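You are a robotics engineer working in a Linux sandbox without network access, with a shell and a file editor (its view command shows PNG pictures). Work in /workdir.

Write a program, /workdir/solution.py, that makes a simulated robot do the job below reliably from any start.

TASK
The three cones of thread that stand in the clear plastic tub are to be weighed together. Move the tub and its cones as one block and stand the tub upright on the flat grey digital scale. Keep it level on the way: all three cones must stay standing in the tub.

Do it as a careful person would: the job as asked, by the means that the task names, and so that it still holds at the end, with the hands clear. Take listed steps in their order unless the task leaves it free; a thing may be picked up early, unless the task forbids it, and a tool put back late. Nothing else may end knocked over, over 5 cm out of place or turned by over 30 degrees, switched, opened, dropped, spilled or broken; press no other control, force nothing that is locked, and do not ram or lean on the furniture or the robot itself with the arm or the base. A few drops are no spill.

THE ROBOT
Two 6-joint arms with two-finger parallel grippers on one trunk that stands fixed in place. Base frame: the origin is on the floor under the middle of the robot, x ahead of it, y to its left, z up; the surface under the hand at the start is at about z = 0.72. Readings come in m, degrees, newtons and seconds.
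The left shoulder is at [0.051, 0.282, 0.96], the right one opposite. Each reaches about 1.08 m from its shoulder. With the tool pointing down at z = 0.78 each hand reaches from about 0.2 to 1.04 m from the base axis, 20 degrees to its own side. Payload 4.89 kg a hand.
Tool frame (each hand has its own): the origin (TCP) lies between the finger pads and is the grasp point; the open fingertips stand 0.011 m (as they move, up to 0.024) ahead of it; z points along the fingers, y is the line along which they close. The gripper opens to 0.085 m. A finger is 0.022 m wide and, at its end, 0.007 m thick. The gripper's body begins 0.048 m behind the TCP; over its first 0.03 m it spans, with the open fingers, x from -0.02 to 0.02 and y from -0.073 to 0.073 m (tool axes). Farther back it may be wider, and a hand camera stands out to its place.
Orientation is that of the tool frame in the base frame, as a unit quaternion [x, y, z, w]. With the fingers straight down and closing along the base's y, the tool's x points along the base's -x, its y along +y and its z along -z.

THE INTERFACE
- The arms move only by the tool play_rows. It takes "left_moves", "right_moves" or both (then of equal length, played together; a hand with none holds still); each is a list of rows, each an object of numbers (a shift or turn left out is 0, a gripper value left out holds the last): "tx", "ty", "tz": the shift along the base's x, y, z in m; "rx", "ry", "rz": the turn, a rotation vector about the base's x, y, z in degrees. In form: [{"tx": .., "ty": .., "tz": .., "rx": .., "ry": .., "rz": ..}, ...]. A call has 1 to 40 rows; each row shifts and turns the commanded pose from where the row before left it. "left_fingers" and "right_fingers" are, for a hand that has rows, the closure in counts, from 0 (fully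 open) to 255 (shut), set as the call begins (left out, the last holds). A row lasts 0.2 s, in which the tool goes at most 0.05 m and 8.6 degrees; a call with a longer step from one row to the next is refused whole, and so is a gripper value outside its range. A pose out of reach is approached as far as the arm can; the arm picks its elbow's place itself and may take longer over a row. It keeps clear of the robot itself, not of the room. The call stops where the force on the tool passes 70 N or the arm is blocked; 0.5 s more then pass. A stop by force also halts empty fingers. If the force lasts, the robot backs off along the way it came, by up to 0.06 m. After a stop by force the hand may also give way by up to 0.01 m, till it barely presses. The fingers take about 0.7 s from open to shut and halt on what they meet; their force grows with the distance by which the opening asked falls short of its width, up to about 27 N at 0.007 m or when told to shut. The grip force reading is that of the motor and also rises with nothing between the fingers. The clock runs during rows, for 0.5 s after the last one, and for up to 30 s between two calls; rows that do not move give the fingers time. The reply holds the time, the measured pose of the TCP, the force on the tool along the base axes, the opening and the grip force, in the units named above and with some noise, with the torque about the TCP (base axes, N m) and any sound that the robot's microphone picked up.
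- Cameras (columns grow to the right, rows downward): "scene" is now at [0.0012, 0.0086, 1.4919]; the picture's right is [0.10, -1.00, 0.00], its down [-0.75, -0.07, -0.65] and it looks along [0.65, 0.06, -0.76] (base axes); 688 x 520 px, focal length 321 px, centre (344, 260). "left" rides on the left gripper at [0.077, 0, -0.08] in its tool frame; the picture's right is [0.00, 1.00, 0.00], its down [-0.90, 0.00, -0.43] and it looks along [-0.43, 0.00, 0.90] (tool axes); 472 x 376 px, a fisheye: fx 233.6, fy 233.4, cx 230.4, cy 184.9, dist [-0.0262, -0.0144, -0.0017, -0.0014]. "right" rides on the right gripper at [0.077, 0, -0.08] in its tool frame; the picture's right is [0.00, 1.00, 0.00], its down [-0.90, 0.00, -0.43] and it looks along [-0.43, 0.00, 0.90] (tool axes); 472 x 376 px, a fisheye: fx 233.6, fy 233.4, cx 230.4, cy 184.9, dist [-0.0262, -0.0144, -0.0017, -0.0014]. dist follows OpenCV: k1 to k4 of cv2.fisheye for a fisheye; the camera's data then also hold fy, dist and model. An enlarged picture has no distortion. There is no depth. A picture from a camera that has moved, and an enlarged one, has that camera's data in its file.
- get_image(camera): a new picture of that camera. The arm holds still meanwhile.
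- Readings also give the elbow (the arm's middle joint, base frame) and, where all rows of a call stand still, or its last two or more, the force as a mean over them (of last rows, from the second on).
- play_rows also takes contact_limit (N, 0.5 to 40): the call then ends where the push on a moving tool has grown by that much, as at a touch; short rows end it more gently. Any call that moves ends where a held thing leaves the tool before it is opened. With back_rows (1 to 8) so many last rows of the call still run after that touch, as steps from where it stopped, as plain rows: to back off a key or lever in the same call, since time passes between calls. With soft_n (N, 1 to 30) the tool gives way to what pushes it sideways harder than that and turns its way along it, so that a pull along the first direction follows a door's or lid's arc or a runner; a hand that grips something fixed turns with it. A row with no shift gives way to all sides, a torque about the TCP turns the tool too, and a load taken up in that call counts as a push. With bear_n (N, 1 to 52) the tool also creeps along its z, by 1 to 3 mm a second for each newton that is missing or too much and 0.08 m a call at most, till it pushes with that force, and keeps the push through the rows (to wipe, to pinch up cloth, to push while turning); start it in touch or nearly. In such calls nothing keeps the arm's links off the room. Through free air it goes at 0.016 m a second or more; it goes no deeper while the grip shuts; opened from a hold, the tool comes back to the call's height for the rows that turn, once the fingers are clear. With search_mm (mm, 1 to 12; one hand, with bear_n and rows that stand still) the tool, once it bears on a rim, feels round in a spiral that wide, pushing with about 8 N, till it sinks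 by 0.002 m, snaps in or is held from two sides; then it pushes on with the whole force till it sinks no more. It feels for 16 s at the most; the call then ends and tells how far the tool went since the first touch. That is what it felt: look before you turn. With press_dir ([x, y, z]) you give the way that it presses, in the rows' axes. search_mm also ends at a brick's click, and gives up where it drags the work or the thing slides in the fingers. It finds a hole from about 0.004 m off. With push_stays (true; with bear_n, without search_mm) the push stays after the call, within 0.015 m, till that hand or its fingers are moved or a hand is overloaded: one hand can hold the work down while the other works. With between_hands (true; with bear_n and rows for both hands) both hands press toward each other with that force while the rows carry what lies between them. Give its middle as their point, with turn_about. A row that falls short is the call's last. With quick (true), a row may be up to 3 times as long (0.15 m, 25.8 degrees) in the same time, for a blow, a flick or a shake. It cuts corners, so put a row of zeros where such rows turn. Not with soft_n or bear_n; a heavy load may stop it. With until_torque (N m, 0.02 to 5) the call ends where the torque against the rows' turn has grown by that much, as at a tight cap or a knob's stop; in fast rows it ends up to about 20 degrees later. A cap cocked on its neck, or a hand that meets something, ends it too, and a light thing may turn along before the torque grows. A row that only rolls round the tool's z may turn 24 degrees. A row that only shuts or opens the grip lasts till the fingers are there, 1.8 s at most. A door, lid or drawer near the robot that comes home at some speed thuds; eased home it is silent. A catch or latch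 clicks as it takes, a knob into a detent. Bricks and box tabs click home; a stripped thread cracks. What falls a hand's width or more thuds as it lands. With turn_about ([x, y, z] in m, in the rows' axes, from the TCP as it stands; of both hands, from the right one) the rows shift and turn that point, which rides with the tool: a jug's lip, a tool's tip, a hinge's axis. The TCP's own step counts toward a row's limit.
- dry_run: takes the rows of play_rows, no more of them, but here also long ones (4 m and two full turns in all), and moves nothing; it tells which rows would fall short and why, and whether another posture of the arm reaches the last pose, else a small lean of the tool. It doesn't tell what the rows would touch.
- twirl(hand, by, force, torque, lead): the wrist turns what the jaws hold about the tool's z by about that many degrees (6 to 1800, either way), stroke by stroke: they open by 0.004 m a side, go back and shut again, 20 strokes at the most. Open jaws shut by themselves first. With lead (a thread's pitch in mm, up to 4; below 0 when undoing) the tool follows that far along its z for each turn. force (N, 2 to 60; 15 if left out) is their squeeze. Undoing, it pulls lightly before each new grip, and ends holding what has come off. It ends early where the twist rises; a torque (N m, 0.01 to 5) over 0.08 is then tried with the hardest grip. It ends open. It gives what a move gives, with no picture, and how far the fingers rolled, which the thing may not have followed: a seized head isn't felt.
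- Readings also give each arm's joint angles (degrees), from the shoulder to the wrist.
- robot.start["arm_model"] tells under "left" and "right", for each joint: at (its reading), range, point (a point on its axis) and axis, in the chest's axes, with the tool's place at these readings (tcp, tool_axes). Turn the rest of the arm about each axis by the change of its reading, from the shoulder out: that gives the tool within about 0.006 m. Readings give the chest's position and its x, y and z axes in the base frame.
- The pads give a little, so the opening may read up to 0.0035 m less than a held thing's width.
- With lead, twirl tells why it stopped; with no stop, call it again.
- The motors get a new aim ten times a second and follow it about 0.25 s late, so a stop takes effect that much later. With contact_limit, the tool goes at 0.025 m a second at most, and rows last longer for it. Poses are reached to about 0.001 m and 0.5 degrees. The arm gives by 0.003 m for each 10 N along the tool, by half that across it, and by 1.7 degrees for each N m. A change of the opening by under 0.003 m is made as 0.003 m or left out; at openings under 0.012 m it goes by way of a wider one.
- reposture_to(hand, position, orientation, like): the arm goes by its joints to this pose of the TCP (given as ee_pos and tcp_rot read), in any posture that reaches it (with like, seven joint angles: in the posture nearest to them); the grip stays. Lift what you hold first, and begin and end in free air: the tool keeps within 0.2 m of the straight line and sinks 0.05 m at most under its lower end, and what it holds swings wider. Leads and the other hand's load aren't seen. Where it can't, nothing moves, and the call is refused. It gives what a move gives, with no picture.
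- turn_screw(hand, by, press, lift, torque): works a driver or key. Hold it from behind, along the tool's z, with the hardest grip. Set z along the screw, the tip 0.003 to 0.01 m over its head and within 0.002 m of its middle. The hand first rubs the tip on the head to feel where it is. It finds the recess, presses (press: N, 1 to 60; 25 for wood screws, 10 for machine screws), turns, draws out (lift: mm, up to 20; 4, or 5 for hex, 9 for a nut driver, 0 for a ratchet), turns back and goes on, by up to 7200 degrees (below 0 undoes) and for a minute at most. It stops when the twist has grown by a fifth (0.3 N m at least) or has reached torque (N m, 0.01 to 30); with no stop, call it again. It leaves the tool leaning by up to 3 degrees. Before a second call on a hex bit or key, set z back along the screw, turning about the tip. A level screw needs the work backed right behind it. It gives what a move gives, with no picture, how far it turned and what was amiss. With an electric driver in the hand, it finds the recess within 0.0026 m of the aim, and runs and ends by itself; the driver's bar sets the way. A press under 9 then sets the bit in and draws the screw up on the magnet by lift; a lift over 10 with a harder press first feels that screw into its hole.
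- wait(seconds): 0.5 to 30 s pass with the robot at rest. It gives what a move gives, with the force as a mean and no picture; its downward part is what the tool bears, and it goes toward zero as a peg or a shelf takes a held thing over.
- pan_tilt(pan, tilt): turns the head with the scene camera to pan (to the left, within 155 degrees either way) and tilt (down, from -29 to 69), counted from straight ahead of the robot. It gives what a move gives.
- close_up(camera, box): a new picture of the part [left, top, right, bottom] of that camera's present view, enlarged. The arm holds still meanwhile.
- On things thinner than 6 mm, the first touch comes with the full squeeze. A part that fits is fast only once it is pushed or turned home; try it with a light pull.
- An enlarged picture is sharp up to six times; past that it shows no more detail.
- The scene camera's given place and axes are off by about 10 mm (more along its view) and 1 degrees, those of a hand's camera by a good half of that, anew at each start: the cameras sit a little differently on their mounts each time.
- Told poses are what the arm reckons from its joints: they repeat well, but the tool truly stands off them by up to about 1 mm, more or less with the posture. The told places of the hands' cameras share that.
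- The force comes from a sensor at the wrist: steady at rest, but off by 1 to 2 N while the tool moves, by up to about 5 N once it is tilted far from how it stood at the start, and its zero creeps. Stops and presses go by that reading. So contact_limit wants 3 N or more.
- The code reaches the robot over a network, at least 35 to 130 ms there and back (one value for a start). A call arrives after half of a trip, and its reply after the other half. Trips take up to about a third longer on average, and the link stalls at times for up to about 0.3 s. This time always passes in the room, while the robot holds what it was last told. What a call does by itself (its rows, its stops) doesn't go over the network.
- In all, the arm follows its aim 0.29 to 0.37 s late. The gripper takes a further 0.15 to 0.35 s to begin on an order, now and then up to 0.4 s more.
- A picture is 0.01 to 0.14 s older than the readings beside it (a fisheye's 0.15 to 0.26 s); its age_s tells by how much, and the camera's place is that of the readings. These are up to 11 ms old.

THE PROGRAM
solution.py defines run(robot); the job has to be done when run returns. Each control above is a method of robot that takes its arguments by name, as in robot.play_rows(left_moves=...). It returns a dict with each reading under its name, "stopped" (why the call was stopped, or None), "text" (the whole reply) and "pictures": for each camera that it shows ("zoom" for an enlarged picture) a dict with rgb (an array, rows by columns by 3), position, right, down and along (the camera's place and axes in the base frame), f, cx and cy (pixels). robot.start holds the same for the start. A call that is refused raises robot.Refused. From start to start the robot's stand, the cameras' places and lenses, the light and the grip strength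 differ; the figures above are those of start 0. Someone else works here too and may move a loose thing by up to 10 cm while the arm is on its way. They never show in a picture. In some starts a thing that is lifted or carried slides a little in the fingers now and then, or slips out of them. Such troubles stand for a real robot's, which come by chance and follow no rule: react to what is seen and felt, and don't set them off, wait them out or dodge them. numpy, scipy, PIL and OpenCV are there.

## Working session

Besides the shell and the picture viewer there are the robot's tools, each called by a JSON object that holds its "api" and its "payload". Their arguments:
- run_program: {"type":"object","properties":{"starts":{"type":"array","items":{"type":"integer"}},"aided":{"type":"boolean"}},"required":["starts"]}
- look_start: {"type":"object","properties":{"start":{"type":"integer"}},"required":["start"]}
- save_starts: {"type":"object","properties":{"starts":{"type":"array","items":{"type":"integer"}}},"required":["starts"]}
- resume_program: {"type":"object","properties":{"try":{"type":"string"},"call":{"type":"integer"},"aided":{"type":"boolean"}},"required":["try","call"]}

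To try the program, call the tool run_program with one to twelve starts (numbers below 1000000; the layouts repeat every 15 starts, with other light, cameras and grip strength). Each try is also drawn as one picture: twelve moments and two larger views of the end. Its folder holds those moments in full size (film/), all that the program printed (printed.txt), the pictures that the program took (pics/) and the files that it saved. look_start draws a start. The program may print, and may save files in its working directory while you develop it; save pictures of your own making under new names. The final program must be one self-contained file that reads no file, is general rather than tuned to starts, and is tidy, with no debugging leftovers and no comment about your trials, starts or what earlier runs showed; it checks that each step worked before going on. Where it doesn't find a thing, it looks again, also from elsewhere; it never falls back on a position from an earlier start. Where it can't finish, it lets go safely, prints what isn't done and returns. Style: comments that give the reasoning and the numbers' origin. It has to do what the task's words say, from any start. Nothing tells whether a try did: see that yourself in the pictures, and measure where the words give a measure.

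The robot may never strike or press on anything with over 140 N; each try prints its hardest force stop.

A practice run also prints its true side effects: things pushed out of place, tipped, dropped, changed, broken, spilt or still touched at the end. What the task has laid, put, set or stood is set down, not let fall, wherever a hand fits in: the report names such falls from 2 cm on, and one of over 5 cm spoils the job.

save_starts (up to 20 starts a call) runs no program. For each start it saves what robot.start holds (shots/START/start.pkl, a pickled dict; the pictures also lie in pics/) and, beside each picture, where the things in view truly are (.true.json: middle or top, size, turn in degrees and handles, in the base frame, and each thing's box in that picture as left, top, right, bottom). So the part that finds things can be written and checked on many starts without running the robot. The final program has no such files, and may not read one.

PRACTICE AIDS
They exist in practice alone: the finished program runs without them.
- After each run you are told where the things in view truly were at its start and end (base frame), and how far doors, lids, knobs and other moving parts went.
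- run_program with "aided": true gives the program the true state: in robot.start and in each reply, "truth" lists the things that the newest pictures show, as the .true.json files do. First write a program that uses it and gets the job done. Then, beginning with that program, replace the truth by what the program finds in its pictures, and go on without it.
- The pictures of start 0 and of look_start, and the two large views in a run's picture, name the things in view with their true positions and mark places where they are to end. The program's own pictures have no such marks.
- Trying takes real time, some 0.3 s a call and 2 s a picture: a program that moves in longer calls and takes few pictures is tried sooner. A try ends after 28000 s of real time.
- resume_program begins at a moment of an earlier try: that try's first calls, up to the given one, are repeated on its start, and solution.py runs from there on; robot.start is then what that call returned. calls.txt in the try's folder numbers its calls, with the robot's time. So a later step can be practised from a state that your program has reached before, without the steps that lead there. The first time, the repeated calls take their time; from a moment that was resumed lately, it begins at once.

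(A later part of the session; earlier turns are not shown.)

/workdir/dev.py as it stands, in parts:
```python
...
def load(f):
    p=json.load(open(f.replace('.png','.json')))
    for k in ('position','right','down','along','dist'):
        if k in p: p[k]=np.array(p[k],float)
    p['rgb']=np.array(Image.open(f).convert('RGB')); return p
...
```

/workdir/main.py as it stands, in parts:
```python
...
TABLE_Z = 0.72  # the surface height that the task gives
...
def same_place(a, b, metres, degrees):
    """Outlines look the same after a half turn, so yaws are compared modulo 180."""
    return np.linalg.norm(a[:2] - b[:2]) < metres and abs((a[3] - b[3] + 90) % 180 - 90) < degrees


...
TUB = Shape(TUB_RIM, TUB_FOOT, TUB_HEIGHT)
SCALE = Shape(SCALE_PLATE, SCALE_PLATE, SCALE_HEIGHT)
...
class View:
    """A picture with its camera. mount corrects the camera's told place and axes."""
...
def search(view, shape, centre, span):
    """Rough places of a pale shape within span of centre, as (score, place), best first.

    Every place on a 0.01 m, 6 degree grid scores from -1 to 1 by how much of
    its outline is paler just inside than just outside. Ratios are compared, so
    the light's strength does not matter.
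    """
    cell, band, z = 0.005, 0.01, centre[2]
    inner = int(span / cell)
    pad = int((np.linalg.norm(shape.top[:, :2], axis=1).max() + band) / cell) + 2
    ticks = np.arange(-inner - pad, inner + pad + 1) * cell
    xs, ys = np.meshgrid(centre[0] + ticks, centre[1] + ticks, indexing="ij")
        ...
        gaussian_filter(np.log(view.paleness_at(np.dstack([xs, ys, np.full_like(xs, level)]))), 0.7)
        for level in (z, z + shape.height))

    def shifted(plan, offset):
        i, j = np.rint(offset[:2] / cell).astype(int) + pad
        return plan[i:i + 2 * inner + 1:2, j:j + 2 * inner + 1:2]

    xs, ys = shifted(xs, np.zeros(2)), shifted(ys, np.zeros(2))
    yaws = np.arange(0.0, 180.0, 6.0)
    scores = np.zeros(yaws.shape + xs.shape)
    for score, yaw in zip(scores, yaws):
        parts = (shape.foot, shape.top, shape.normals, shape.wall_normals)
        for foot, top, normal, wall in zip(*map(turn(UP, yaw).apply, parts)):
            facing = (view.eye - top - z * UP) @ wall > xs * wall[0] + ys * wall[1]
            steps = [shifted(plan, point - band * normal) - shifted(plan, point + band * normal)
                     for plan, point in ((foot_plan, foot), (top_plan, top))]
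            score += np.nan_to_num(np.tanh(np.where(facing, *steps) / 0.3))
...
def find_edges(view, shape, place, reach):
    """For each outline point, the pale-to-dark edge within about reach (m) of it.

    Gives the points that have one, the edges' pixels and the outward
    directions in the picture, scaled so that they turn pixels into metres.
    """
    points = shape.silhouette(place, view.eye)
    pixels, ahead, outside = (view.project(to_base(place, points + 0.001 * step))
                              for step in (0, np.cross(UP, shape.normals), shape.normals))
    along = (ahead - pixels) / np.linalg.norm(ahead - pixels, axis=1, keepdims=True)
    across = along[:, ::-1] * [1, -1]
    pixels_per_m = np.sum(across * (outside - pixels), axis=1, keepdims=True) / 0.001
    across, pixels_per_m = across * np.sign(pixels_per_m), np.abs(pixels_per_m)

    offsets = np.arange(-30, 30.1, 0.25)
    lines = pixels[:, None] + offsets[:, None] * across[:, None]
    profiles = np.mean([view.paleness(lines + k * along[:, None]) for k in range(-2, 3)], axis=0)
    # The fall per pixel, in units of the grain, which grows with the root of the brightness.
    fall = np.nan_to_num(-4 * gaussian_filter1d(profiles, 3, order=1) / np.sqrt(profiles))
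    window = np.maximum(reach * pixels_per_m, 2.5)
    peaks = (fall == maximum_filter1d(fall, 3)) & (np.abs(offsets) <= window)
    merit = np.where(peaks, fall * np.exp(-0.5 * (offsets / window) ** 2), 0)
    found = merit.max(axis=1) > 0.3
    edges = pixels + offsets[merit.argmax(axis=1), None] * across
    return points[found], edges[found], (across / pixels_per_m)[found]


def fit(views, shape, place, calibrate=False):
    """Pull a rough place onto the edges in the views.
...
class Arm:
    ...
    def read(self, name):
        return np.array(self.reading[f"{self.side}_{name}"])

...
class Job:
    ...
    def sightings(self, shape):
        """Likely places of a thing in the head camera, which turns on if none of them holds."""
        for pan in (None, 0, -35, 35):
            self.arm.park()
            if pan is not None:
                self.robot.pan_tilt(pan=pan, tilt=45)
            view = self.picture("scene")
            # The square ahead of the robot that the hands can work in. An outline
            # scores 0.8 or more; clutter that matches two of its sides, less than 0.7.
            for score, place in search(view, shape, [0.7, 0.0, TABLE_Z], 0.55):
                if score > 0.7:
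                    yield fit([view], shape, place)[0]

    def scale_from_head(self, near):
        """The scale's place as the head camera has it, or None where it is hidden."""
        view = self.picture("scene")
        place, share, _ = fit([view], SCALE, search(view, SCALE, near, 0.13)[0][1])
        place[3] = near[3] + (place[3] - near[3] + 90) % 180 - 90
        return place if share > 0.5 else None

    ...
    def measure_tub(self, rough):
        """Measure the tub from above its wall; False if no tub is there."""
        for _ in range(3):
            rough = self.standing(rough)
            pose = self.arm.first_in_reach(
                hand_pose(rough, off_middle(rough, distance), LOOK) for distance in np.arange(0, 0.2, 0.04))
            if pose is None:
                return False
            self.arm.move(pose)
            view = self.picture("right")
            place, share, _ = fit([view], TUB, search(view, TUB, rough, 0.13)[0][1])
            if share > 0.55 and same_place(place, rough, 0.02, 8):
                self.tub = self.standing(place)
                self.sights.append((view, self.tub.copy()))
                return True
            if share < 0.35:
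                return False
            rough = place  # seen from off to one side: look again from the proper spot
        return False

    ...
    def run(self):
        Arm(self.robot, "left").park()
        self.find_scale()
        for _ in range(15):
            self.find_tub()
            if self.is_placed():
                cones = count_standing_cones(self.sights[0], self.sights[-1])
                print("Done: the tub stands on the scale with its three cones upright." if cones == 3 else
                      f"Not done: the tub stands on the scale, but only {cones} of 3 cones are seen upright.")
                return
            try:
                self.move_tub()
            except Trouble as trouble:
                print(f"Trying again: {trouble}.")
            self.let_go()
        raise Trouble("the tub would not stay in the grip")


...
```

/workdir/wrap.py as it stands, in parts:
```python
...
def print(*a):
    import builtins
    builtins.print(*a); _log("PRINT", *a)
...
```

View /tmp/m1.png

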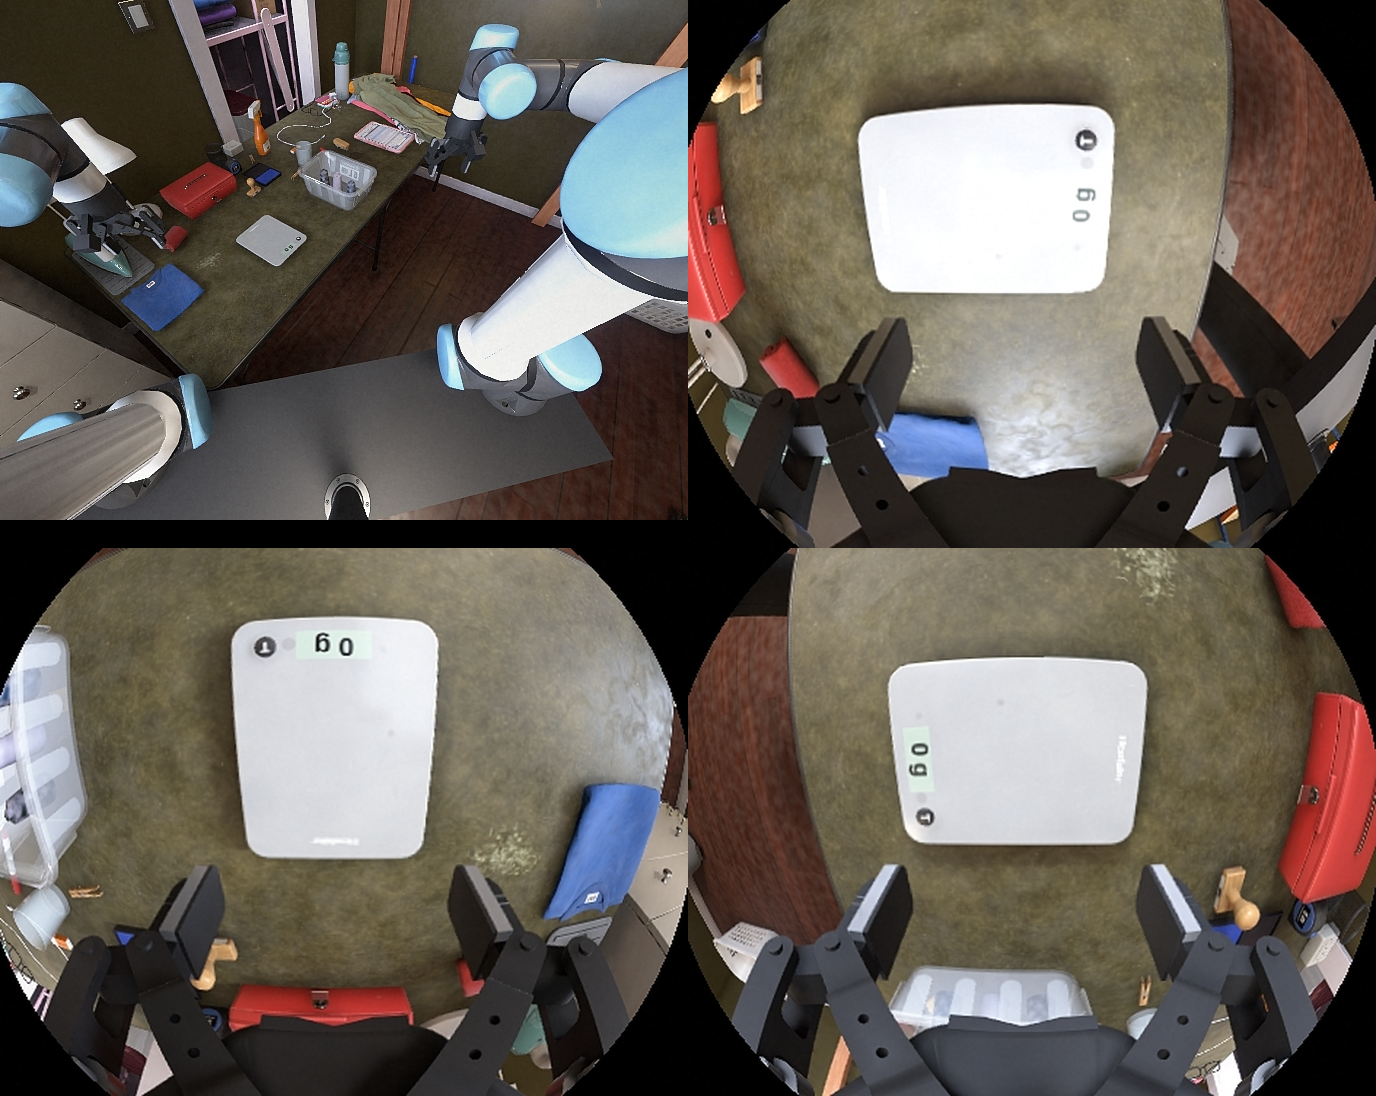

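```bash
cd /workdir && python - <<'EOF'
s=open('main.py').read()
s=s.replace('''    Gives the points that have one, the edges' pixels and the outward
    directions in the picture, scaled so that they turn pixels into metres.
    """''','''    Gives the points that have one, the edges' pixels and the outward
    directions in the picture, scaled so that they turn pixels into metres. A
    pixel counts for 0.0015 m at most, as far edges are no sharper than near ones.
    """''')
s=s.replace("(across / pixels_per_m)[found]","(across / np.maximum(pixels_per_m, 1 / 0.0015))[found]")
s=s.replace('''        place, share, _ = fit([view], SCALE, search(view, SCALE, near, 0.13)[0][1])
        place[3] = near[3] + (place[3] - near[3] + 90) % 180 - 90
        return place if share > 0.5 else None''','''        score, rough = search(view, SCALE, near, 0.13)[0]
        place = fit([view], SCALE, rough)[0]
        place[3] = near[3] + (place[3] - near[3] + 90) % 180 - 90
        return place if score > 0.7 else None''')
open('main.py','w').write(s)
EOF
ls shots | tr '\n' ' '; ls shots/0 shots/0/pics
```

```text
0 1 10 11 12 13 14 2 3 4 5 6 7 8 9 shots/0:
pics
start.pkl

shots/0/pics:
000_left.json
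000_left.png
000_left.true.json
000_right.json
000_right.png
000_right.true.json
000_scene.json
000_scene.png
000_scene.true.json
```

{"api": "save_starts", "payload": {"starts": [15,16,17,18,19,20,21,22,23,24,25,26,27,28,29,30,31,32,33,34]}}

```text
shots/15: start.pkl, pics/000_scene.true.json, pics/000_right.true.json, pics/000_left.true.json
shots/16: start.pkl, pics/000_scene.true.json, pics/000_right.true.json, pics/000_left.true.json
shots/17: start.pkl, pics/000_scene.true.json, pics/000_right.true.json, pics/000_left.true.json
shots/18: start.pkl, pics/000_scene.true.json, pics/000_right.true.json, pics/000_left.true.json
shots/19: start.pkl, pics/000_scene.true.json, pics/000_right.true.json, pics/000_left.true.json
shots/20: start.pkl, pics/000_scene.true.json, pics/000_right.true.json, pics/000_left.true.json
shots/21: start.pkl, pics/000_scene.true.json, pics/000_right.true.json, pics/000_left.true.json
shots/22: start.pkl, pics/000_scene.true.json, pics/000_right.true.json, pics/000_left.true.json
shots/23: start.pkl, pics/000_scene.true.json, pics/000_right.true.json, pics/000_left.true.json
shots/24: start.pkl, pics/000_scene.true.json, pics/000_right.true.json, pics/000_left.true.json
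shots/25: start.pkl, pics/000_scene.true.json, pics/000_right.true.json, pics/000_left.true.json
shots/26: start.pkl, pics/000_scene.true.json, pics/000_right.true.json, pics/000_left.true.json
shots/27: start.pkl, pics/000_scene.true.json, pics/000_right.true.json, pics/000_left.true.json
shots/28: start.pkl, pics/000_scene.true.json, pics/000_right.true.json, pics/000_left.true.json
shots/29: start.pkl, pics/000_scene.true.json, pics/000_right.true.json, pics/000_left.true.json
shots/30: start.pkl, pics/000_scene.true.json, pics/000_right.true.json, pics/000_left.true.json
shots/31: start.pkl, pics/000_scene.true.json, pics/000_right.true.json, pics/000_left.true.json
shots/32: start.pkl, pics/000_scene.true.json, pics/000_right.true.json, pics/000_left.true.json
shots/33: start.pkl, pics/000_scene.true.json, pics/000_right.true.json, pics/000_left.true.json
shots/34: start.pkl, pics/000_scene.true.json, pics/000_right.true.json, pics/000_left.true.json
```

{"api": "save_starts", "payload": {"starts": [35,36,37,38,39,40,41,42,43,44,45,46,47,48,49,50,51,52,53,54]}}

```text
shots/35: start.pkl, pics/000_scene.true.json, pics/000_right.true.json, pics/000_left.true.json
shots/36: start.pkl, pics/000_scene.true.json, pics/000_right.true.json, pics/000_left.true.json
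shots/37: start.pkl, pics/000_scene.true.json, pics/000_right.true.json, pics/000_left.true.json
shots/38: start.pkl, pics/000_scene.true.json, pics/000_right.true.json, pics/000_left.true.json
shots/39: start.pkl, pics/000_scene.true.json, pics/000_right.true.json, pics/000_left.true.json
shots/40: start.pkl, pics/000_scene.true.json, pics/000_right.true.json, pics/000_left.true.json
shots/41: start.pkl, pics/000_scene.true.json, pics/000_right.true.json, pics/000_left.true.json
shots/42: start.pkl, pics/000_scene.true.json, pics/000_right.true.json, pics/000_left.true.json
shots/43: start.pkl, pics/000_scene.true.json, pics/000_right.true.json, pics/000_left.true.json
shots/44: start.pkl, pics/000_scene.true.json, pics/000_right.true.json, pics/000_left.true.json
shots/45: start.pkl, pics/000_scene.true.json, pics/000_right.true.json, pics/000_left.true.json
shots/46: start.pkl, pics/000_scene.true.json, pics/000_right.true.json, pics/000_left.true.json
shots/47: start.pkl, pics/000_scene.true.json, pics/000_right.true.json, pics/000_left.true.json
shots/48: start.pkl, pics/000_scene.true.json, pics/000_right.true.json, pics/000_left.true.json
shots/49: start.pkl, pics/000_scene.true.json, pics/000_right.true.json, pics/000_left.true.json
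shots/50: start.pkl, pics/000_scene.true.json, pics/000_right.true.json, pics/000_left.true.json
shots/51: start.pkl, pics/000_scene.true.json, pics/000_right.true.json, pics/000_left.true.json
shots/52: start.pkl, pics/000_scene.true.json, pics/000_right.true.json, pics/000_left.true.json
shots/53: start.pkl, pics/000_scene.true.json, pics/000_right.true.json, pics/000_left.true.json
shots/54: start.pkl, pics/000_scene.true.json, pics/000_right.true.json, pics/000_left.true.json
```

```bash
cd /workdir && cat > t8.py <<'EOF'
import main; from main import *; import pickle, json, sys
from multiprocessing import Pool
def one(s):
    st=pickle.load(open(f'shots/{s}/start.pkl','rb')); v=View(st['pictures']['scene'])
    tr=json.load(open(f'shots/{s}/pics/000_scene.true.json')); tr=tr if isinstance(tr,list) else tr.get('things',tr)
    T={t['name']:t for t in tr}; out=f'{s:3d}'
    for name,sh in (('parcel scale',SCALE),('closet tub',TUB)):
        S=search(v,sh,[0.7,0,0.72],0.55); t=T.get(name)
        pl,share,_=fit([v],sh,S[0][1])
        out+=' | %.2f %.2f sh %.2f '%(S[0][0],S[1][0],share)+('err %3.0f %4.1f [%.2f %.2f]'%(1000*np.linalg.norm(pl[:2]-t['centre'][:2]),(pl[3]-45+90)%180-90,*t['centre'][:2]) if t else 'hidden')
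    return out
if __name__=='__main__':
    with Pool(4) as p: print('\n'.join(p.map(one,range(55))))
EOF
python t8.py; nproc
```

```text
  0 | 1.00 0.63 sh 1.00 err  31  0.5 [0.64 0.11] | 0.81 0.60 sh 0.89 err  33 -1.0 [0.88 -0.18]
  1 | 0.99 0.60 sh 1.00 err  11  1.0 [0.71 0.18] | 0.85 0.60 sh 0.91 err  14  0.8 [0.95 -0.11]
  2 | 0.87 0.61 sh 0.75 err   3  0.4 [0.68 0.14] | 0.76 0.61 sh 0.80 err   9 -2.0 [0.91 -0.15]
  3 | 0.99 0.60 sh 1.00 err  15  1.0 [0.64 0.11] | 0.78 0.52 sh 0.91 err  21  0.8 [0.88 -0.18]
  4 | 0.95 0.63 sh 1.00 err  17 -0.7 [0.71 0.18] | 0.65 0.58 sh 0.71 err  32 -2.1 [0.95 -0.11]
  5 | 0.92 0.65 sh 0.84 err  10  0.1 [0.68 0.14] | 0.78 0.59 sh 0.89 err   4 -1.1 [0.91 -0.15]
  6 | 0.97 0.66 sh 1.00 err  32  0.7 [0.64 0.11] | 0.71 0.57 sh 0.88 err  24  0.4 [0.88 -0.18]
  7 | 0.97 0.65 sh 0.96 err  18 -0.8 [0.71 0.18] | 0.78 0.59 sh 0.88 err   6 -0.7 [0.95 -0.11]
  8 | 0.99 0.62 sh 1.00 err   9 -0.9 [0.68 0.14] | 0.77 0.59 sh 0.80 err  25 -0.3 [0.91 -0.15]
  9 | 0.98 0.67 sh 1.00 err   3  0.6 [0.64 0.11] | 0.87 0.59 sh 0.93 err   5  0.5 [0.88 -0.18]
 10 | 1.00 0.61 sh 0.98 err  32  0.8 [0.71 0.18] | 0.79 0.57 sh 0.86 err  39  0.7 [0.95 -0.11]
 11 | 0.98 0.68 sh 1.00 err  17 -0.1 [0.68 0.14] | 0.85 0.60 sh 0.91 err  20 -1.5 [0.91 -0.15]
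 12 | 1.00 0.66 sh 1.00 err  24 -1.2 [0.68 0.14] | 0.86 0.56 sh 0.93 err   8 -0.8 [0.91 -0.15]
 13 | 0.99 0.61 sh 1.00 err  25  0.4 [0.68 0.14] | 0.84 0.58 sh 0.91 err  19 -0.8 [0.91 -0.15]
 14 | 1.00 0.62 sh 1.00 err  22 -0.3 [0.68 0.14] | 0.85 0.57 sh 0.89 err  19 -0.4 [0.91 -0.15]
 15 | 0.96 0.74 sh 0.79 err   5  0.1 [0.64 0.11] | 0.82 0.57 sh 0.88 err  15 -0.3 [0.88 -0.18]
 16 | 1.00 0.60 sh 1.00 err   8 -1.1 [0.71 0.18] | 0.73 0.68 sh 0.80 err   7 -1.9 [0.95 -0.11]
 17 | 1.00 0.65 sh 1.00 err  24  0.9 [0.68 0.14] | 0.87 0.55 sh 0.93 err  22  1.1 [0.91 -0.15]
 18 | 0.98 0.69 sh 0.88 err   4  0.2 [0.64 0.11] | 0.83 0.64 sh 0.91 err  18 -0.2 [0.88 -0.18]
 19 | 1.00 0.66 sh 1.00 err  19 -0.8 [0.71 0.18] | 0.84 0.60 sh 0.91 err  17 -1.7 [0.95 -0.11]
 20 | 1.00 0.61 sh 1.00 err  31  0.5 [0.68 0.14] | 0.80 0.60 sh 0.93 err  27 -0.7 [0.91 -0.15]
 21 | 0.88 0.80 sh 0.77 err  24  0.8 [0.64 0.11] | 0.66 0.56 sh 0.75 err  38 -1.0 [0.88 -0.18]
 22 | 0.95 0.63 sh 0.77 err  13 -0.6 [0.71 0.18] | 0.71 0.61 sh 0.79 err  28  0.1 [0.95 -0.11]
 23 | 1.00 0.63 sh 1.00 err  17 -0.5 [0.68 0.14] | 0.88 0.60 sh 0.98 err  24 -0.3 [0.91 -0.15]
 24 | 0.99 0.63 sh 1.00 err  26  0.2 [0.64 0.11] | 0.86 0.55 sh 0.79 err  34  4.3 [0.88 -0.18]
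 25 | 0.92 0.73 sh 0.79 err   2 -0.2 [0.71 0.18] | 0.73 0.61 sh 0.77 err  19 -1.7 [0.95 -0.11]
 26 | 0.98 0.67 sh 0.98 err  19  0.9 [0.68 0.14] | 0.83 0.57 sh 0.93 err  25  0.5 [0.91 -0.15]
 27 | 1.00 0.53 sh 1.00 err  22  0.2 [0.68 0.14] | 0.74 0.56 sh 0.80 err  18 -1.7 [0.91 -0.15]
 28 | 0.96 0.60 sh 0.75 err   1  1.4 [0.68 0.14] | 0.76 0.69 sh 0.75 err  13  0.2 [0.91 -0.15]
 29 | 0.90 0.59 sh 0.98 err   3  0.3 [0.68 0.14] | 0.79 0.56 sh 0.91 err  14 -1.2 [0.91 -0.15]
 30 | 1.00 0.70 sh 1.00 err  17  1.0 [0.64 0.11] | 0.86 0.60 sh 0.88 err  22  1.1 [0.88 -0.18]
 31 | 0.99 0.65 sh 0.86 err  26 -1.1 [0.71 0.18] | 0.80 0.70 sh 0.84 err  14 -1.7 [0.95 -0.11]
 32 | 0.92 0.63 sh 0.96 err  28  0.7 [0.68 0.14] | 0.80 0.56 sh 0.91 err  37 -0.8 [0.91 -0.15]
 33 | 1.00 0.59 sh 1.00 err  12  0.3 [0.64 0.11] | 0.87 0.58 sh 0.95 err  19  2.5 [0.88 -0.18]
 34 | 0.98 0.67 sh 1.00 err  22  0.9 [0.71 0.18] | 0.83 0.58 sh 0.91 err  23 -0.4 [0.95 -0.11]
 35 | 0.93 0.64 sh 0.95 err  22  0.4 [0.68 0.14] | 0.68 0.63 sh 0.79 err  37 -0.7 [0.91 -0.15]
 36 | 0.99 0.60 sh 1.00 err  16 -0.8 [0.64 0.11] | 0.72 0.54 sh 0.88 err  18 -1.8 [0.88 -0.18]
 37 | 0.98 0.58 sh 1.00 err  28  0.4 [0.71 0.18] | 0.85 0.55 sh 0.98 err  29  1.3 [0.95 -0.11]
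 38 | 0.98 0.60 sh 1.00 err  22 -0.5 [0.68 0.14] | 0.65 0.57 sh 0.79 err  17 -1.0 [0.91 -0.15]
 39 | 1.00 0.69 sh 1.00 err  21  0.8 [0.64 0.11] | 0.87 0.62 sh 0.96 err  16  2.5 [0.88 -0.18]
 40 | 0.97 0.63 sh 1.00 err  24 -0.7 [0.71 0.18] | 0.75 0.57 sh 0.91 err  22 -1.0 [0.95 -0.11]
 41 | 0.93 0.68 sh 0.82 err  13  0.4 [0.68 0.14] | 0.80 0.65 sh 0.89 err  24 -1.1 [0.91 -0.15]
 42 | 0.99 0.59 sh 1.00 err  12  1.1 [0.68 0.14] | 0.84 0.53 sh 0.95 err  11  1.9 [0.91 -0.15]
 43 | 0.97 0.65 sh 0.89 err   2  0.3 [0.68 0.14] | 0.83 0.56 sh 0.89 err   7  0.2 [0.91 -0.15]
 44 | 1.00 0.58 sh 1.00 err   2 -0.3 [0.68 0.14] | 0.83 0.56 sh 0.89 err   7 -1.7 [0.91 -0.15]
 45 | 0.98 0.71 sh 0.77 err  19  1.2 [0.64 0.11] | 0.78 0.67 sh 0.77 err  26  1.8 [0.88 -0.18]
 46 | 1.00 0.58 sh 1.00 err  21  0.3 [0.71 0.18] | 0.84 0.57 sh 0.93 err  22 -0.5 [0.95 -0.11]
 47 | 0.94 0.63 sh 0.79 err  23  0.3 [0.68 0.14] | 0.77 0.56 sh 0.91 err  26 -1.0 [0.91 -0.15]
 48 | 0.99 0.65 sh 1.00 err  19  0.2 [0.64 0.11] | 0.82 0.55 sh 0.88 err  19  0.4 [0.88 -0.18]
 49 | 0.81 0.61 sh 0.75 err  11  0.6 [0.71 0.18] | 0.63 0.55 sh 0.77 err  21 -0.4 [0.95 -0.11]
 50 | 0.99 0.70 sh 1.00 err  33 -0.2 [0.68 0.14] | 0.77 0.63 sh 0.98 err  33 -1.5 [0.91 -0.15]
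 51 | 1.00 0.57 sh 1.00 err  34 -1.0 [0.64 0.11] | 0.86 0.52 sh 0.93 err  22 -2.0 [0.88 -0.18]
 52 | 0.97 0.60 sh 1.00 err  23 -0.5 [0.71 0.18] | 0.71 0.55 sh 0.93 err  16 -1.1 [0.95 -0.11]
 53 | 0.99 0.71 sh 0.77 err  11  0.4 [0.68 0.14] | 0.74 0.55 sh 0.82 err  12 -0.9 [0.91 -0.15]
 54 | 1.00 0.61 sh 1.00 err  30 -0.1 [0.64 0.11] | 0.87 0.53 sh 0.95 err  25  0.3 [0.88 -0.18]
2
```

```bash
cd /workdir && sed -i 's/yaws = np.arange(0.0, 180.0, 6.0)/yaws = np.arange(0.0, 180.0, 5.0)/; s/0.01 m, 6 degree grid/0.01 m, 5 degree grid/' main.py && cat > t8.py <<'EOF'
import main; from main import *; import pickle, json, sys
from multiprocessing import Pool
def one(s):
    st=pickle.load(open(f'shots/{s}/start.pkl','rb')); v=View(st['pictures']['scene'])
    out=[]
    for sh in (SCALE,TUB):
        S=search(v,sh,[0.8,0,0.72],0.5); out.append([S[0][0],*S[0][1][:2],S[1][0],*S[1][1][:2]])
    return s,out
if __name__=='__main__':
    with Pool(2) as p: R=p.map(one,range(55))
    A=np.array([r[1] for r in R]); np.set_printoptions(precision=2,suppress=True,linewidth=200)
    for k in (0,1):
        a=A[:,k]; print('best min',np.sort(a[:,0])[:6],'xy range',a[:,1:3].min(0),a[:,1:3].max(0)); i=np.argsort(a[:,0]-a[:,3])[:6]; print(np.c_[i,a[i]]); i=np.argsort(-a[:,3])[:5]; print(np.c_[i,a[i]])
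EOF
python t8.py
```

```text
best min [0.87 0.91 0.91 0.92 0.93 0.95] xy range [0.61 0.09] [0.75 0.19]
[[21.    0.91  0.61  0.11  0.79  1.23 -0.47]
 [41.    0.95  0.67  0.15  0.83  1.28 -0.44]
 [ 2.    0.91  0.67  0.14  0.67  1.3  -0.42]
 [26.    0.98  0.67  0.16  0.73  1.3  -0.42]
 [18.    0.99  0.64  0.1   0.73  1.26 -0.48]
 [45.    0.98  0.62  0.1   0.71  1.25 -0.48]]
[[41.    0.95  0.67  0.15  0.83  1.28 -0.44]
 [21.    0.91  0.61  0.11  0.79  1.23 -0.47]
 [18.    0.99  0.64  0.1   0.73  1.26 -0.48]
 [26.    0.98  0.67  0.16  0.73  1.3  -0.42]
 [23.    1.    0.66  0.15  0.72  1.3  -0.45]]
best min [0.65 0.66 0.67 0.68 0.68 0.7 ] xy range [ 0.83 -0.21] [ 1.   -0.09]
[[35.    0.68  0.88 -0.12  0.63  0.97 -0.08]
 [ 4.    0.65  0.97 -0.09  0.57  0.73  0.21]
 [28.    0.78  0.9  -0.14  0.7   0.85 -0.2 ]
 [49.    0.66  0.92 -0.11  0.54  0.35  0.28]
 [22.    0.7   0.93 -0.13  0.59  0.88 -0.19]
 [21.    0.68  0.83 -0.18  0.56  0.81 -0.29]]
[[28.    0.78  0.9  -0.14  0.7   0.85 -0.2 ]
 [31.    0.81  0.95 -0.13  0.67  0.9  -0.18]
 [41.    0.8   0.89 -0.13  0.63  0.84 -0.19]
 [35.    0.68  0.88 -0.12  0.63  0.97 -0.08]
 [39.    0.88  0.89 -0.18  0.63  0.83 -0.25]]
```

```bash
cd /workdir && python - <<'EOF'
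s=open('main.py').read()
s=s.replace('''            # The square ahead of the robot that the hands can work in. An outline
            # scores 0.8 or more; clutter that matches two of its sides, less than 0.7.
            for score, place in search(view, shape, [0.7, 0.0, TABLE_Z], 0.55):
                if score > 0.7:''','''            # The square ahead of the robot that the hands can work in. Over half of the
            # outline must show; the hand's camera then sorts out look-alikes.
            for score, place in search(view, shape, [0.8, 0.0, TABLE_Z], 0.5):
                if score > 0.55:''')
s=s.replace("if share > 0.55 and same_place(place, rough, 0.02, 8)","if share > 0.6 and same_place(place, rough, 0.02, 8)")
s=s.replace('''but only {cones} of 3 cones are seen upright.")''','''but {3 - cones} of its cones shifted or fell.")''')
open('main.py','w').write(s)
EOF
cat main.py wrap.py > solution.py
cat > summ.py <<'EOF'
import sys,glob,re
import numpy as np
for d in sorted(glob.glob(f'runs/{sys.argv[1]}_start*'),key=lambda d:int(d.split('start')[1])):
    L=open(d+'/log.txt').read().split('\n')
    holds=np.array([[float(x) for x in re.search(r'\[(.*?)\]',l).group(1).split()]+[float(l.split(',')[-1].strip(' )'))] for l in L if 'measure_hold' in l]).reshape(-1,5)
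    mc=[re.sub(r'[()]','',l.split('->')[1]).strip() for l in L if 'match_cones' in l]
    grip=[float(re.search(r'\] ([\d.]+) ([\d.]+) \{',l).group(2)) for l in L if "'right_fingers': 255" in l]
    btn=[l.split('->')[1].strip() for l in L if 'find_button' in l][6:]
    sc=[float(re.search(r'\(\((\S+),',L[i+k]).group(1)) for i,l in enumerate(L) if "'scene'" in l for k in range(1,6) if i+k<len(L) and L[i+k].startswith('    search')]
    print(d,'grip',grip,'holds: up %.3f roll %d pitch %d along %.3f match min %.2f'%(holds[:,1].min(),holds[:,2].max(),np.abs(holds[:,3]).max(),np.abs(holds[:,0]).max(),holds[:,4].min()) if len(holds) else '','cones',mc,'btn',btn,'head',' '.join('%.2f'%x for x in sc))
EOF
```

```text
(no output)
```

{"api": "run_program", "payload": {"starts": [2,4,21,35,38,49,9,5,6,8], "aided": true}}

```text
start 2: the program ran to its end; ended at 112 s after 91 calls; force stops 0; side effects: none; picture: runs/015_start2/film.png
truly, at the start (base frame, m): closet tub middle [0.912, -0.148, 0.776], turned 45.0 degrees; parcel scale pan top [0.692, 0.154, 0.738], turned -45.0 degrees; parcel scale middle [0.679, 0.141, 0.729], turned -45.0 degrees; parcel scale tare button middle [0.657, 0.042, 0.739], slid to -0.0 (shut 0.0, open 0.002); folded baby t-shirt middle [0.506, 0.491, 0.729], turned -44.0 degrees; cone of thread middle [0.863, -0.198, 0.766], turned -45.0 degrees
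truly, at the end (base frame, m): closet tub middle [0.694, 0.154, 0.794], turned 135.0 degrees; parcel scale pan top [0.692, 0.154, 0.738], turned -45.0 degrees; folded baby t-shirt middle [0.506, 0.491, 0.729], turned -44.0 degrees; cone of thread middle [0.644, 0.203, 0.784], turned 45.0 degrees; cone of thread middle [0.694, 0.154, 0.79], turned 45.0 degrees
truly, parts that move: parcel scale tare button slides from 0 (shut) to 2 (open) mm: -0 at the start, -0 to -0 on the way, -0 at the end; cash box key turns from 0 (shut) to 90 (open) degrees: 90 at the start, 90 to 90 on the way, 90 at the end; cash box lid turns from 0 (shut) to 105 (open) degrees: -0 at the start, -0 to -0 on the way, -0 at the end; ink pad lid turns from 0 (shut) to 180 (open) degrees: 180 at the start, 180 to 180 on the way, 180 at the end
Done: the tub stands on the scale with its three cones upright.

start 4: the program ran to its end; ended at 112 s after 91 calls; force stops 0; side effects: none; picture: runs/015_start4/film.png
truly, at the start (base frame, m): closet tub middle [0.948, -0.113, 0.776], turned 45.0 degrees; parcel scale pan top [0.727, 0.19, 0.738], turned -45.0 degrees; parcel scale middle [0.714, 0.177, 0.729], turned -45.0 degrees; parcel scale tare button middle [0.692, 0.077, 0.739], slid to -0.0 (shut 0.0, open 0.002); folded baby t-shirt middle [0.541, 0.527, 0.729], turned -44.0 degrees; cone of thread middle [0.898, -0.162, 0.766], turned -45.0 degrees
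truly, at the end (base frame, m): closet tub middle [0.729, 0.19, 0.794], turned 134.0 degrees; parcel scale pan top [0.727, 0.19, 0.738], turned -45.0 degrees; folded baby t-shirt middle [0.541, 0.527, 0.729], turned -44.0 degrees; cone of thread middle [0.68, 0.24, 0.784], turned 44.0 degrees; cone of thread middle [0.729, 0.19, 0.79], turned 44.0 degrees
truly, parts that move: parcel scale tare button slides from 0 (shut) to 2 (open) mm: -0 at the start, -0 to -0 on the way, -0 at the end; cash box key turns from 0 (shut) to 90 (open) degrees: 90 at the start, 90 to 90 on the way, 90 at the end; cash box lid turns from 0 (shut) to 105 (open) degrees: -0 at the start, -0 to -0 on the way, -0 at the end; ink pad lid turns from 0 (shut) to 180 (open) degrees: 180 at the start, 180 to 180 on the way, 180 at the end
Done: the tub stands on the scale with its three cones upright.

start 21: the program ran to its end; ended at 150 s after 117 calls; force stops 0; side effects: none; picture: runs/015_start21/film.png
truly, at the start (base frame, m): closet tub middle [0.877, -0.184, 0.776], turned 45.0 degrees; parcel scale pan top [0.656, 0.119, 0.738], turned -45.0 degrees; parcel scale middle [0.643, 0.106, 0.729], turned -45.0 degrees; parcel scale tare button middle [0.622, 0.006, 0.739], slid to -0.0 (shut 0.0, open 0.002); cone of thread middle [0.827, -0.233, 0.766], turned -45.0 degrees; cone of thread middle [0.877, -0.184, 0.772], turned -45.0 degrees; rolled socks middle [0.7, 0.46, 0.75], turned -25.0 degrees; folded baby t-shirt middle [0.47, 0.456, 0.729], turned -44.0 degrees; cash box key middle [0.891, 0.329, 0.752], turned to 90.0 degrees (shut 0.0, open 90.0); rubber stamp middle [0.94, 0.177, 0.759], turned -40.0 degrees; cone of thread middle [0.926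, -0.134, 0.766], turned -45.0 degrees; cash box lid middle [0.953, 0.387, 0.796], turned to -0.0 degrees (shut 0.0, open 105.0)
truly, at the end (base frame, m): closet tub middle [0.659, 0.12, 0.794], turned 135.0 degrees; parcel scale pan top [0.656, 0.119, 0.738], turned -45.0 degrees; folded baby t-shirt middle [0.47, 0.456, 0.729], turned -44.0 degrees; cone of thread middle [0.61, 0.17, 0.784], turned 45.0 degrees; rolled socks middle [0.7, 0.46, 0.75], turned -25.0 degrees; cone of thread middle [0.659, 0.12, 0.79], turned 45.0 degrees
truly, parts that move: parcel scale tare button slides from 0 (shut) to 2 (open) mm: -0 at the start, -0 to -0 on the way, -0 at the end; cash box key turns from 0 (shut) to 90 (open) degrees: 90 at the start, 90 to 90 on the way, 90 at the end; cash box lid turns from 0 (shut) to 105 (open) degrees: -0 at the start, -0 to -0 on the way, -0 at the end; ink pad lid turns from 0 (shut) to 180 (open) degrees: 180 at the start, 180 to 180 on the way, 180 at the end
The tub has slid in the fingers; setting it down for a fresh grip.
Done: the tub stands on the scale with its three cones upright.

start 35: the program ran to its end; ended at 119 s after 96 calls; force stops 0; side effects: none; picture: runs/015_start35/film.png
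truly, at the start (base frame, m): closet tub middle [0.912, -0.148, 0.776], turned 45.0 degrees; parcel scale pan top [0.692, 0.154, 0.738], turned -45.0 degrees; parcel scale middle [0.679, 0.141, 0.729], turned -45.0 degrees; rolled socks middle [0.735, 0.495, 0.75], turned -25.0 degrees; folded baby t-shirt middle [0.506, 0.491, 0.729], turned -44.0 degrees; cone of thread middle [0.863, -0.198, 0.766], turned -45.0 degrees; parcel scale tare button middle [0.657, 0.042, 0.739], slid to -0.0 (shut 0.0, open 0.002); cone of thread middle [0.912, -0.148, 0.772], turned -45.0 degrees; cash box key middle [0.926, 0.364, 0.752], turned to 90.0 degrees (shut 0.0, open 90.0); cone of thread middle [0.962, -0.099, 0.766], turned -45.0 degrees; cash box lid middle [0.988, 0.422, 0.796], turned to -0.0 degrees (shut 0.0, open 105.0); rubber stamp middle [0.976, 0.212, 0.759], turned -40.0 degrees; battery desk lamp middle [0.821, 0.594, 0.948], turned -45.0 degrees; iron heat dial middle [0.7, 0.714, 0.81], turned to 0.0 degrees (shut 0.0, open 270.0); cash box middle [0.99, 0.424, 0.746], turned -45.0 degrees
truly, at the end (base frame, m): closet tub middle [0.693, 0.158, 0.794], turned 135.0 degrees; parcel scale pan top [0.692, 0.154, 0.738], turned -45.0 degrees; folded baby t-shirt middle [0.506, 0.491, 0.729], turned -44.0 degrees; cone of thread middle [0.644, 0.207, 0.784], turned 45.0 degrees; cone of thread middle [0.693, 0.158, 0.79], turned 45.0 degrees
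truly, parts that move: parcel scale tare button slides from 0 (shut) to 2 (open) mm: -0 at the start, -0 to -0 on the way, -0 at the end; cash box key turns from 0 (shut) to 90 (open) degrees: 90 at the start, 90 to 90 on the way, 90 at the end; cash box lid turns from 0 (shut) to 105 (open) degrees: -0 at the start, -0 to -0 on the way, -0 at the end; iron heat dial turns from 0 (shut) to 270 (open) degrees: 0 at the start, 0 to 0 on the way, 0 at the end; ink pad lid turns from 0 (shut) to 180 (open) degrees: 180 at the start, 180 to 180 on the way, 180 at the end
Done: the tub stands on the scale with its three cones upright.

start 38: the program ran to its end; ended at 147 s after 112 calls; force stops 0; side effects: none; picture: runs/015_start38/film.png
truly, at the start (base frame, m): closet tub middle [0.912, -0.148, 0.776], turned 45.0 degrees; parcel scale pan top [0.692, 0.154, 0.738], turned -45.0 degrees; parcel scale tare button middle [0.657, 0.042, 0.739], slid to -0.0 (shut 0.0, open 0.002); parcel scale middle [0.679, 0.141, 0.729], turned -45.0 degrees; cone of thread middle [0.863, -0.198, 0.766], turned -45.0 degrees; cone of thread middle [0.912, -0.148, 0.772], turned -45.0 degrees; folded baby t-shirt middle [0.506, 0.491, 0.729], turned -44.0 degrees; rolled socks middle [0.735, 0.495, 0.75], turned -25.0 degrees
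truly, at the end (base frame, m): closet tub middle [0.694, 0.155, 0.794], turned 135.0 degrees; parcel scale pan top [0.692, 0.154, 0.738], turned -45.0 degrees; folded baby t-shirt middle [0.506, 0.491, 0.729], turned -44.0 degrees; cone of thread middle [0.642, 0.203, 0.784], turned 44.0 degrees; cone of thread middle [0.693, 0.154, 0.79], turned 44.0 degrees
truly, parts that move: parcel scale tare button slides from 0 (shut) to 2 (open) mm: -0 at the start, -0 to -0 on the way, -0 at the end; cash box key turns from 0 (shut) to 90 (open) degrees: 90 at the start, 90 to 90 on the way, 90 at the end; cash box lid turns from 0 (shut) to 105 (open) degrees: -0 at the start, -0 to -0 on the way, -0 at the end; ink pad lid turns from 0 (shut) to 180 (open) degrees: 180 at the start, 180 to 180 on the way, 180 at the end
The tub has slid in the fingers; setting it down for a fresh grip.
Done: the tub stands on the scale with its three cones upright.

start 49: the program ran to its end; ended at 123 s after 98 calls; force stops 0; side effects: none; picture: runs/015_start49/film.png
truly, at the start (base frame, m): closet tub middle [0.948, -0.113, 0.776], turned 45.0 degrees; parcel scale pan top [0.727, 0.19, 0.738], turned -45.0 degrees; rolled socks middle [0.771, 0.53, 0.75], turned -25.0 degrees; parcel scale middle [0.714, 0.177, 0.729], turned -45.0 degrees; folded baby t-shirt middle [0.541, 0.527, 0.729], turned -44.0 degrees; cash box key middle [0.962, 0.399, 0.752], turned to 90.0 degrees (shut 0.0, open 90.0); battery desk lamp middle [0.856, 0.63, 0.948], turned -45.0 degrees; parcel scale tare button middle [0.692, 0.077, 0.739], slid to -0.0 (shut 0.0, open 0.002); cash box lid middle [1.024, 0.458, 0.796], turned to -0.0 degrees (shut 0.0, open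 105.0); cone of thread middle [0.898, -0.163, 0.766], turned -45.0 degrees; iron heat dial middle [0.735, 0.75, 0.81], turned to 0.0 degrees (shut 0.0, open 270.0); rubber stamp middle [1.011, 0.247, 0.759], turned -40.0 degrees
truly, at the end (base frame, m): closet tub middle [0.727, 0.186, 0.794], turned 135.0 degrees; parcel scale pan top [0.727, 0.19, 0.738], turned -45.0 degrees; folded baby t-shirt middle [0.541, 0.527, 0.729], turned -44.0 degrees; cone of thread middle [0.677, 0.235, 0.784], turned 45.0 degrees; cone of thread middle [0.727, 0.186, 0.79], turned 45.0 degrees
truly, parts that move: cash box key turns from 0 (shut) to 90 (open) degrees: 90 at the start, 90 to 90 on the way, 90 at the end; parcel scale tare button slides from 0 (shut) to 2 (open) mm: -0 at the start, -0 to -0 on the way, -0 at the end; cash box lid turns from 0 (shut) to 105 (open) degrees: -0 at the start, -0 to -0 on the way, -0 at the end; iron heat dial turns from 0 (shut) to 270 (open) degrees: 0 at the start, 0 to 0 on the way, 0 at the end; ink pad lid turns from 0 (shut) to 180 (open) degrees: 180 at the start, 180 to 180 on the way, 180 at the end
Done: the tub stands on the scale with its three cones upright.

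start 9: the program ran to its end; ended at 114 s after 88 calls; force stops 0; side effects: none; picture: runs/015_start9/film.png
truly, at the start (base frame, m): closet tub middle [0.877, -0.184, 0.776], turned 45.0 degrees; parcel scale pan top [0.656, 0.119, 0.738], turned -45.0 degrees; parcel scale middle [0.643, 0.106, 0.729], turned -45.0 degrees; parcel scale tare button middle [0.622, 0.006, 0.739], slid to -0.0 (shut 0.0, open 0.002); cone of thread middle [0.827, -0.233, 0.766], turned -45.0 degrees; cone of thread middle [0.877, -0.184, 0.772], turned -45.0 degrees; folded baby t-shirt middle [0.47, 0.456, 0.729], turned -44.0 degrees; rolled socks middle [0.7, 0.46, 0.75], turned -25.0 degrees; cone of thread middle [0.926, -0.134, 0.766], turned -45.0 degrees
truly, at the end (base frame, m): closet tub middle [0.657, 0.121, 0.794], turned 135.0 degrees; parcel scale pan top [0.656, 0.119, 0.738], turned -45.0 degrees; folded baby t-shirt middle [0.47, 0.456, 0.729], turned -44.0 degrees; cone of thread middle [0.607, 0.171, 0.784], turned 45.0 degrees; rolled socks middle [0.7, 0.46, 0.75], turned -25.0 degrees; cone of thread middle [0.657, 0.121, 0.79], turned 45.0 degrees
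truly, parts that move: parcel scale tare button slides from 0 (shut) to 2 (open) mm: -0 at the start, -0 to -0 on the way, -0 at the end; cash box key turns from 0 (shut) to 90 (open) degrees: 90 at the start, 90 to 90 on the way, 90 at the end; cash box lid turns from 0 (shut) to 105 (open) degrees: -0 at the start, -0 to -0 on the way, -0 at the end; ink pad lid turns from 0 (shut) to 180 (open) degrees: 180 at the start, 180 to 180 on the way, 180 at the end
Done: the tub stands on the scale with its three cones upright.

start 5: the program ran to its end; ended at 112 s after 93 calls; force stops 0; side effects: none; picture: runs/015_start5/film.png
truly, at the start (base frame, m): closet tub middle [0.912, -0.148, 0.776], turned 45.0 degrees; parcel scale pan top [0.692, 0.154, 0.738], turned -45.0 degrees; parcel scale middle [0.679, 0.141, 0.729], turned -45.0 degrees; cone of thread middle [0.863, -0.198, 0.766], turned -45.0 degrees; parcel scale tare button middle [0.657, 0.042, 0.739], slid to -0.0 (shut 0.0, open 0.002); rolled socks middle [0.735, 0.495, 0.75], turned -25.0 degrees; folded baby t-shirt middle [0.506, 0.491, 0.729], turned -44.0 degrees; cone of thread middle [0.912, -0.148, 0.772], turned -45.0 degrees; cash box key middle [0.926, 0.364, 0.752], turned to 90.0 degrees (shut 0.0, open 90.0)
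truly, at the end (base frame, m): closet tub middle [0.695, 0.155, 0.794], turned 135.0 degrees; parcel scale pan top [0.692, 0.154, 0.738], turned -45.0 degrees; folded baby t-shirt middle [0.506, 0.491, 0.729], turned -44.0 degrees; cone of thread middle [0.646, 0.205, 0.784], turned 45.0 degrees; cone of thread middle [0.695, 0.155, 0.79], turned 45.0 degrees
truly, parts that move: parcel scale tare button slides from 0 (shut) to 2 (open) mm: -0 at the start, -0 to -0 on the way, -0 at the end; cash box key turns from 0 (shut) to 90 (open) degrees: 90 at the start, 90 to 90 on the way, 90 at the end; cash box lid turns from 0 (shut) to 105 (open) degrees: -0 at the start, -0 to -0 on the way, -0 at the end; ink pad lid turns from 0 (shut) to 180 (open) degrees: 180 at the start, 180 to 180 on the way, 180 at the end
Done: the tub stands on the scale with its three cones upright.

start 6: the program ran to its end; ended at 116 s after 91 calls; force stops 0; side effects: none; picture: runs/015_start6/film.png
truly, at the start (base frame, m): closet tub middle [0.877, -0.184, 0.776], turned 45.0 degrees; parcel scale pan top [0.656, 0.119, 0.738], turned -45.0 degrees; parcel scale middle [0.643, 0.106, 0.729], turned -45.0 degrees; parcel scale tare button middle [0.622, 0.006, 0.739], slid to -0.0 (shut 0.0, open 0.002); cone of thread middle [0.827, -0.233, 0.766], turned -45.0 degrees; cone of thread middle [0.877, -0.184, 0.772], turned -45.0 degrees; folded baby t-shirt middle [0.47, 0.456, 0.729], turned -44.0 degrees; rolled socks middle [0.7, 0.46, 0.75], turned -25.0 degrees
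truly, at the end (base frame, m): closet tub middle [0.655, 0.121, 0.794], turned 135.0 degrees; parcel scale pan top [0.656, 0.119, 0.738], turned -45.0 degrees; folded baby t-shirt middle [0.47, 0.456, 0.729], turned -44.0 degrees; cone of thread middle [0.606, 0.172, 0.784], turned 45.0 degrees; rolled socks middle [0.7, 0.46, 0.75], turned -25.0 degrees; cone of thread middle [0.655, 0.122, 0.79], turned 45.0 degrees
truly, parts that move: parcel scale tare button slides from 0 (shut) to 2 (open) mm: -0 at the start, -0 to -0 on the way, -0 at the end; cash box key turns from 0 (shut) to 90 (open) degrees: 90 at the start, 90 to 90 on the way, 90 at the end; cash box lid turns from 0 (shut) to 105 (open) degrees: -0 at the start, -0 to -0 on the way, -0 at the end; ink pad lid turns from 0 (shut) to 180 (open) degrees: 180 at the start, 180 to 180 on the way, 180 at the end
Done: the tub stands on the scale with its three cones upright.

start 8: the program ran to its end; ended at 154 s after 124 calls; force stops 0; side effects: none; picture: runs/015_start8/film.png
truly, at the start (base frame, m): closet tub middle [0.912, -0.148, 0.776], turned 45.0 degrees; parcel scale pan top [0.691, 0.154, 0.738], turned -45.0 degrees; parcel scale middle [0.679, 0.142, 0.729], turned -45.0 degrees; parcel scale tare button middle [0.657, 0.042, 0.739], slid to -0.0 (shut 0.0, open 0.002); cone of thread middle [0.863, -0.198, 0.766], turned -45.0 degrees; folded baby t-shirt middle [0.505, 0.492, 0.729], turned -44.0 degrees; rolled socks middle [0.735, 0.495, 0.75], turned -25.0 degrees; cone of thread middle [0.912, -0.148, 0.772], turned -45.0 degrees
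truly, at the end (base frame, m): closet tub middle [0.693, 0.149, 0.794], turned 134.0 degrees; parcel scale pan top [0.691, 0.154, 0.738], turned -45.0 degrees; folded baby t-shirt middle [0.505, 0.492, 0.729], turned -44.0 degrees; cone of thread middle [0.645, 0.2, 0.784], turned 44.0 degrees; cone of thread middle [0.694, 0.151, 0.79], turned 44.0 degrees
truly, parts that move: parcel scale tare button slides from 0 (shut) to 2 (open) mm: -0 at the start, -0 to -0 on the way, -0 at the end; cash box key turns from 0 (shut) to 90 (open) degrees: 90 at the start, 90 to 90 on the way, 90 at the end; cash box lid turns from 0 (shut) to 105 (open) degrees: -0 at the start, -0 to -0 on the way, -0 at the end; ink pad lid turns from 0 (shut) to 180 (open) degrees: 180 at the start, 180 to 180 on the way, 180 at the end
The tub has slid in the fingers; setting it down for a fresh grip.
Done: the tub stands on the scale with its three cones upright.
```

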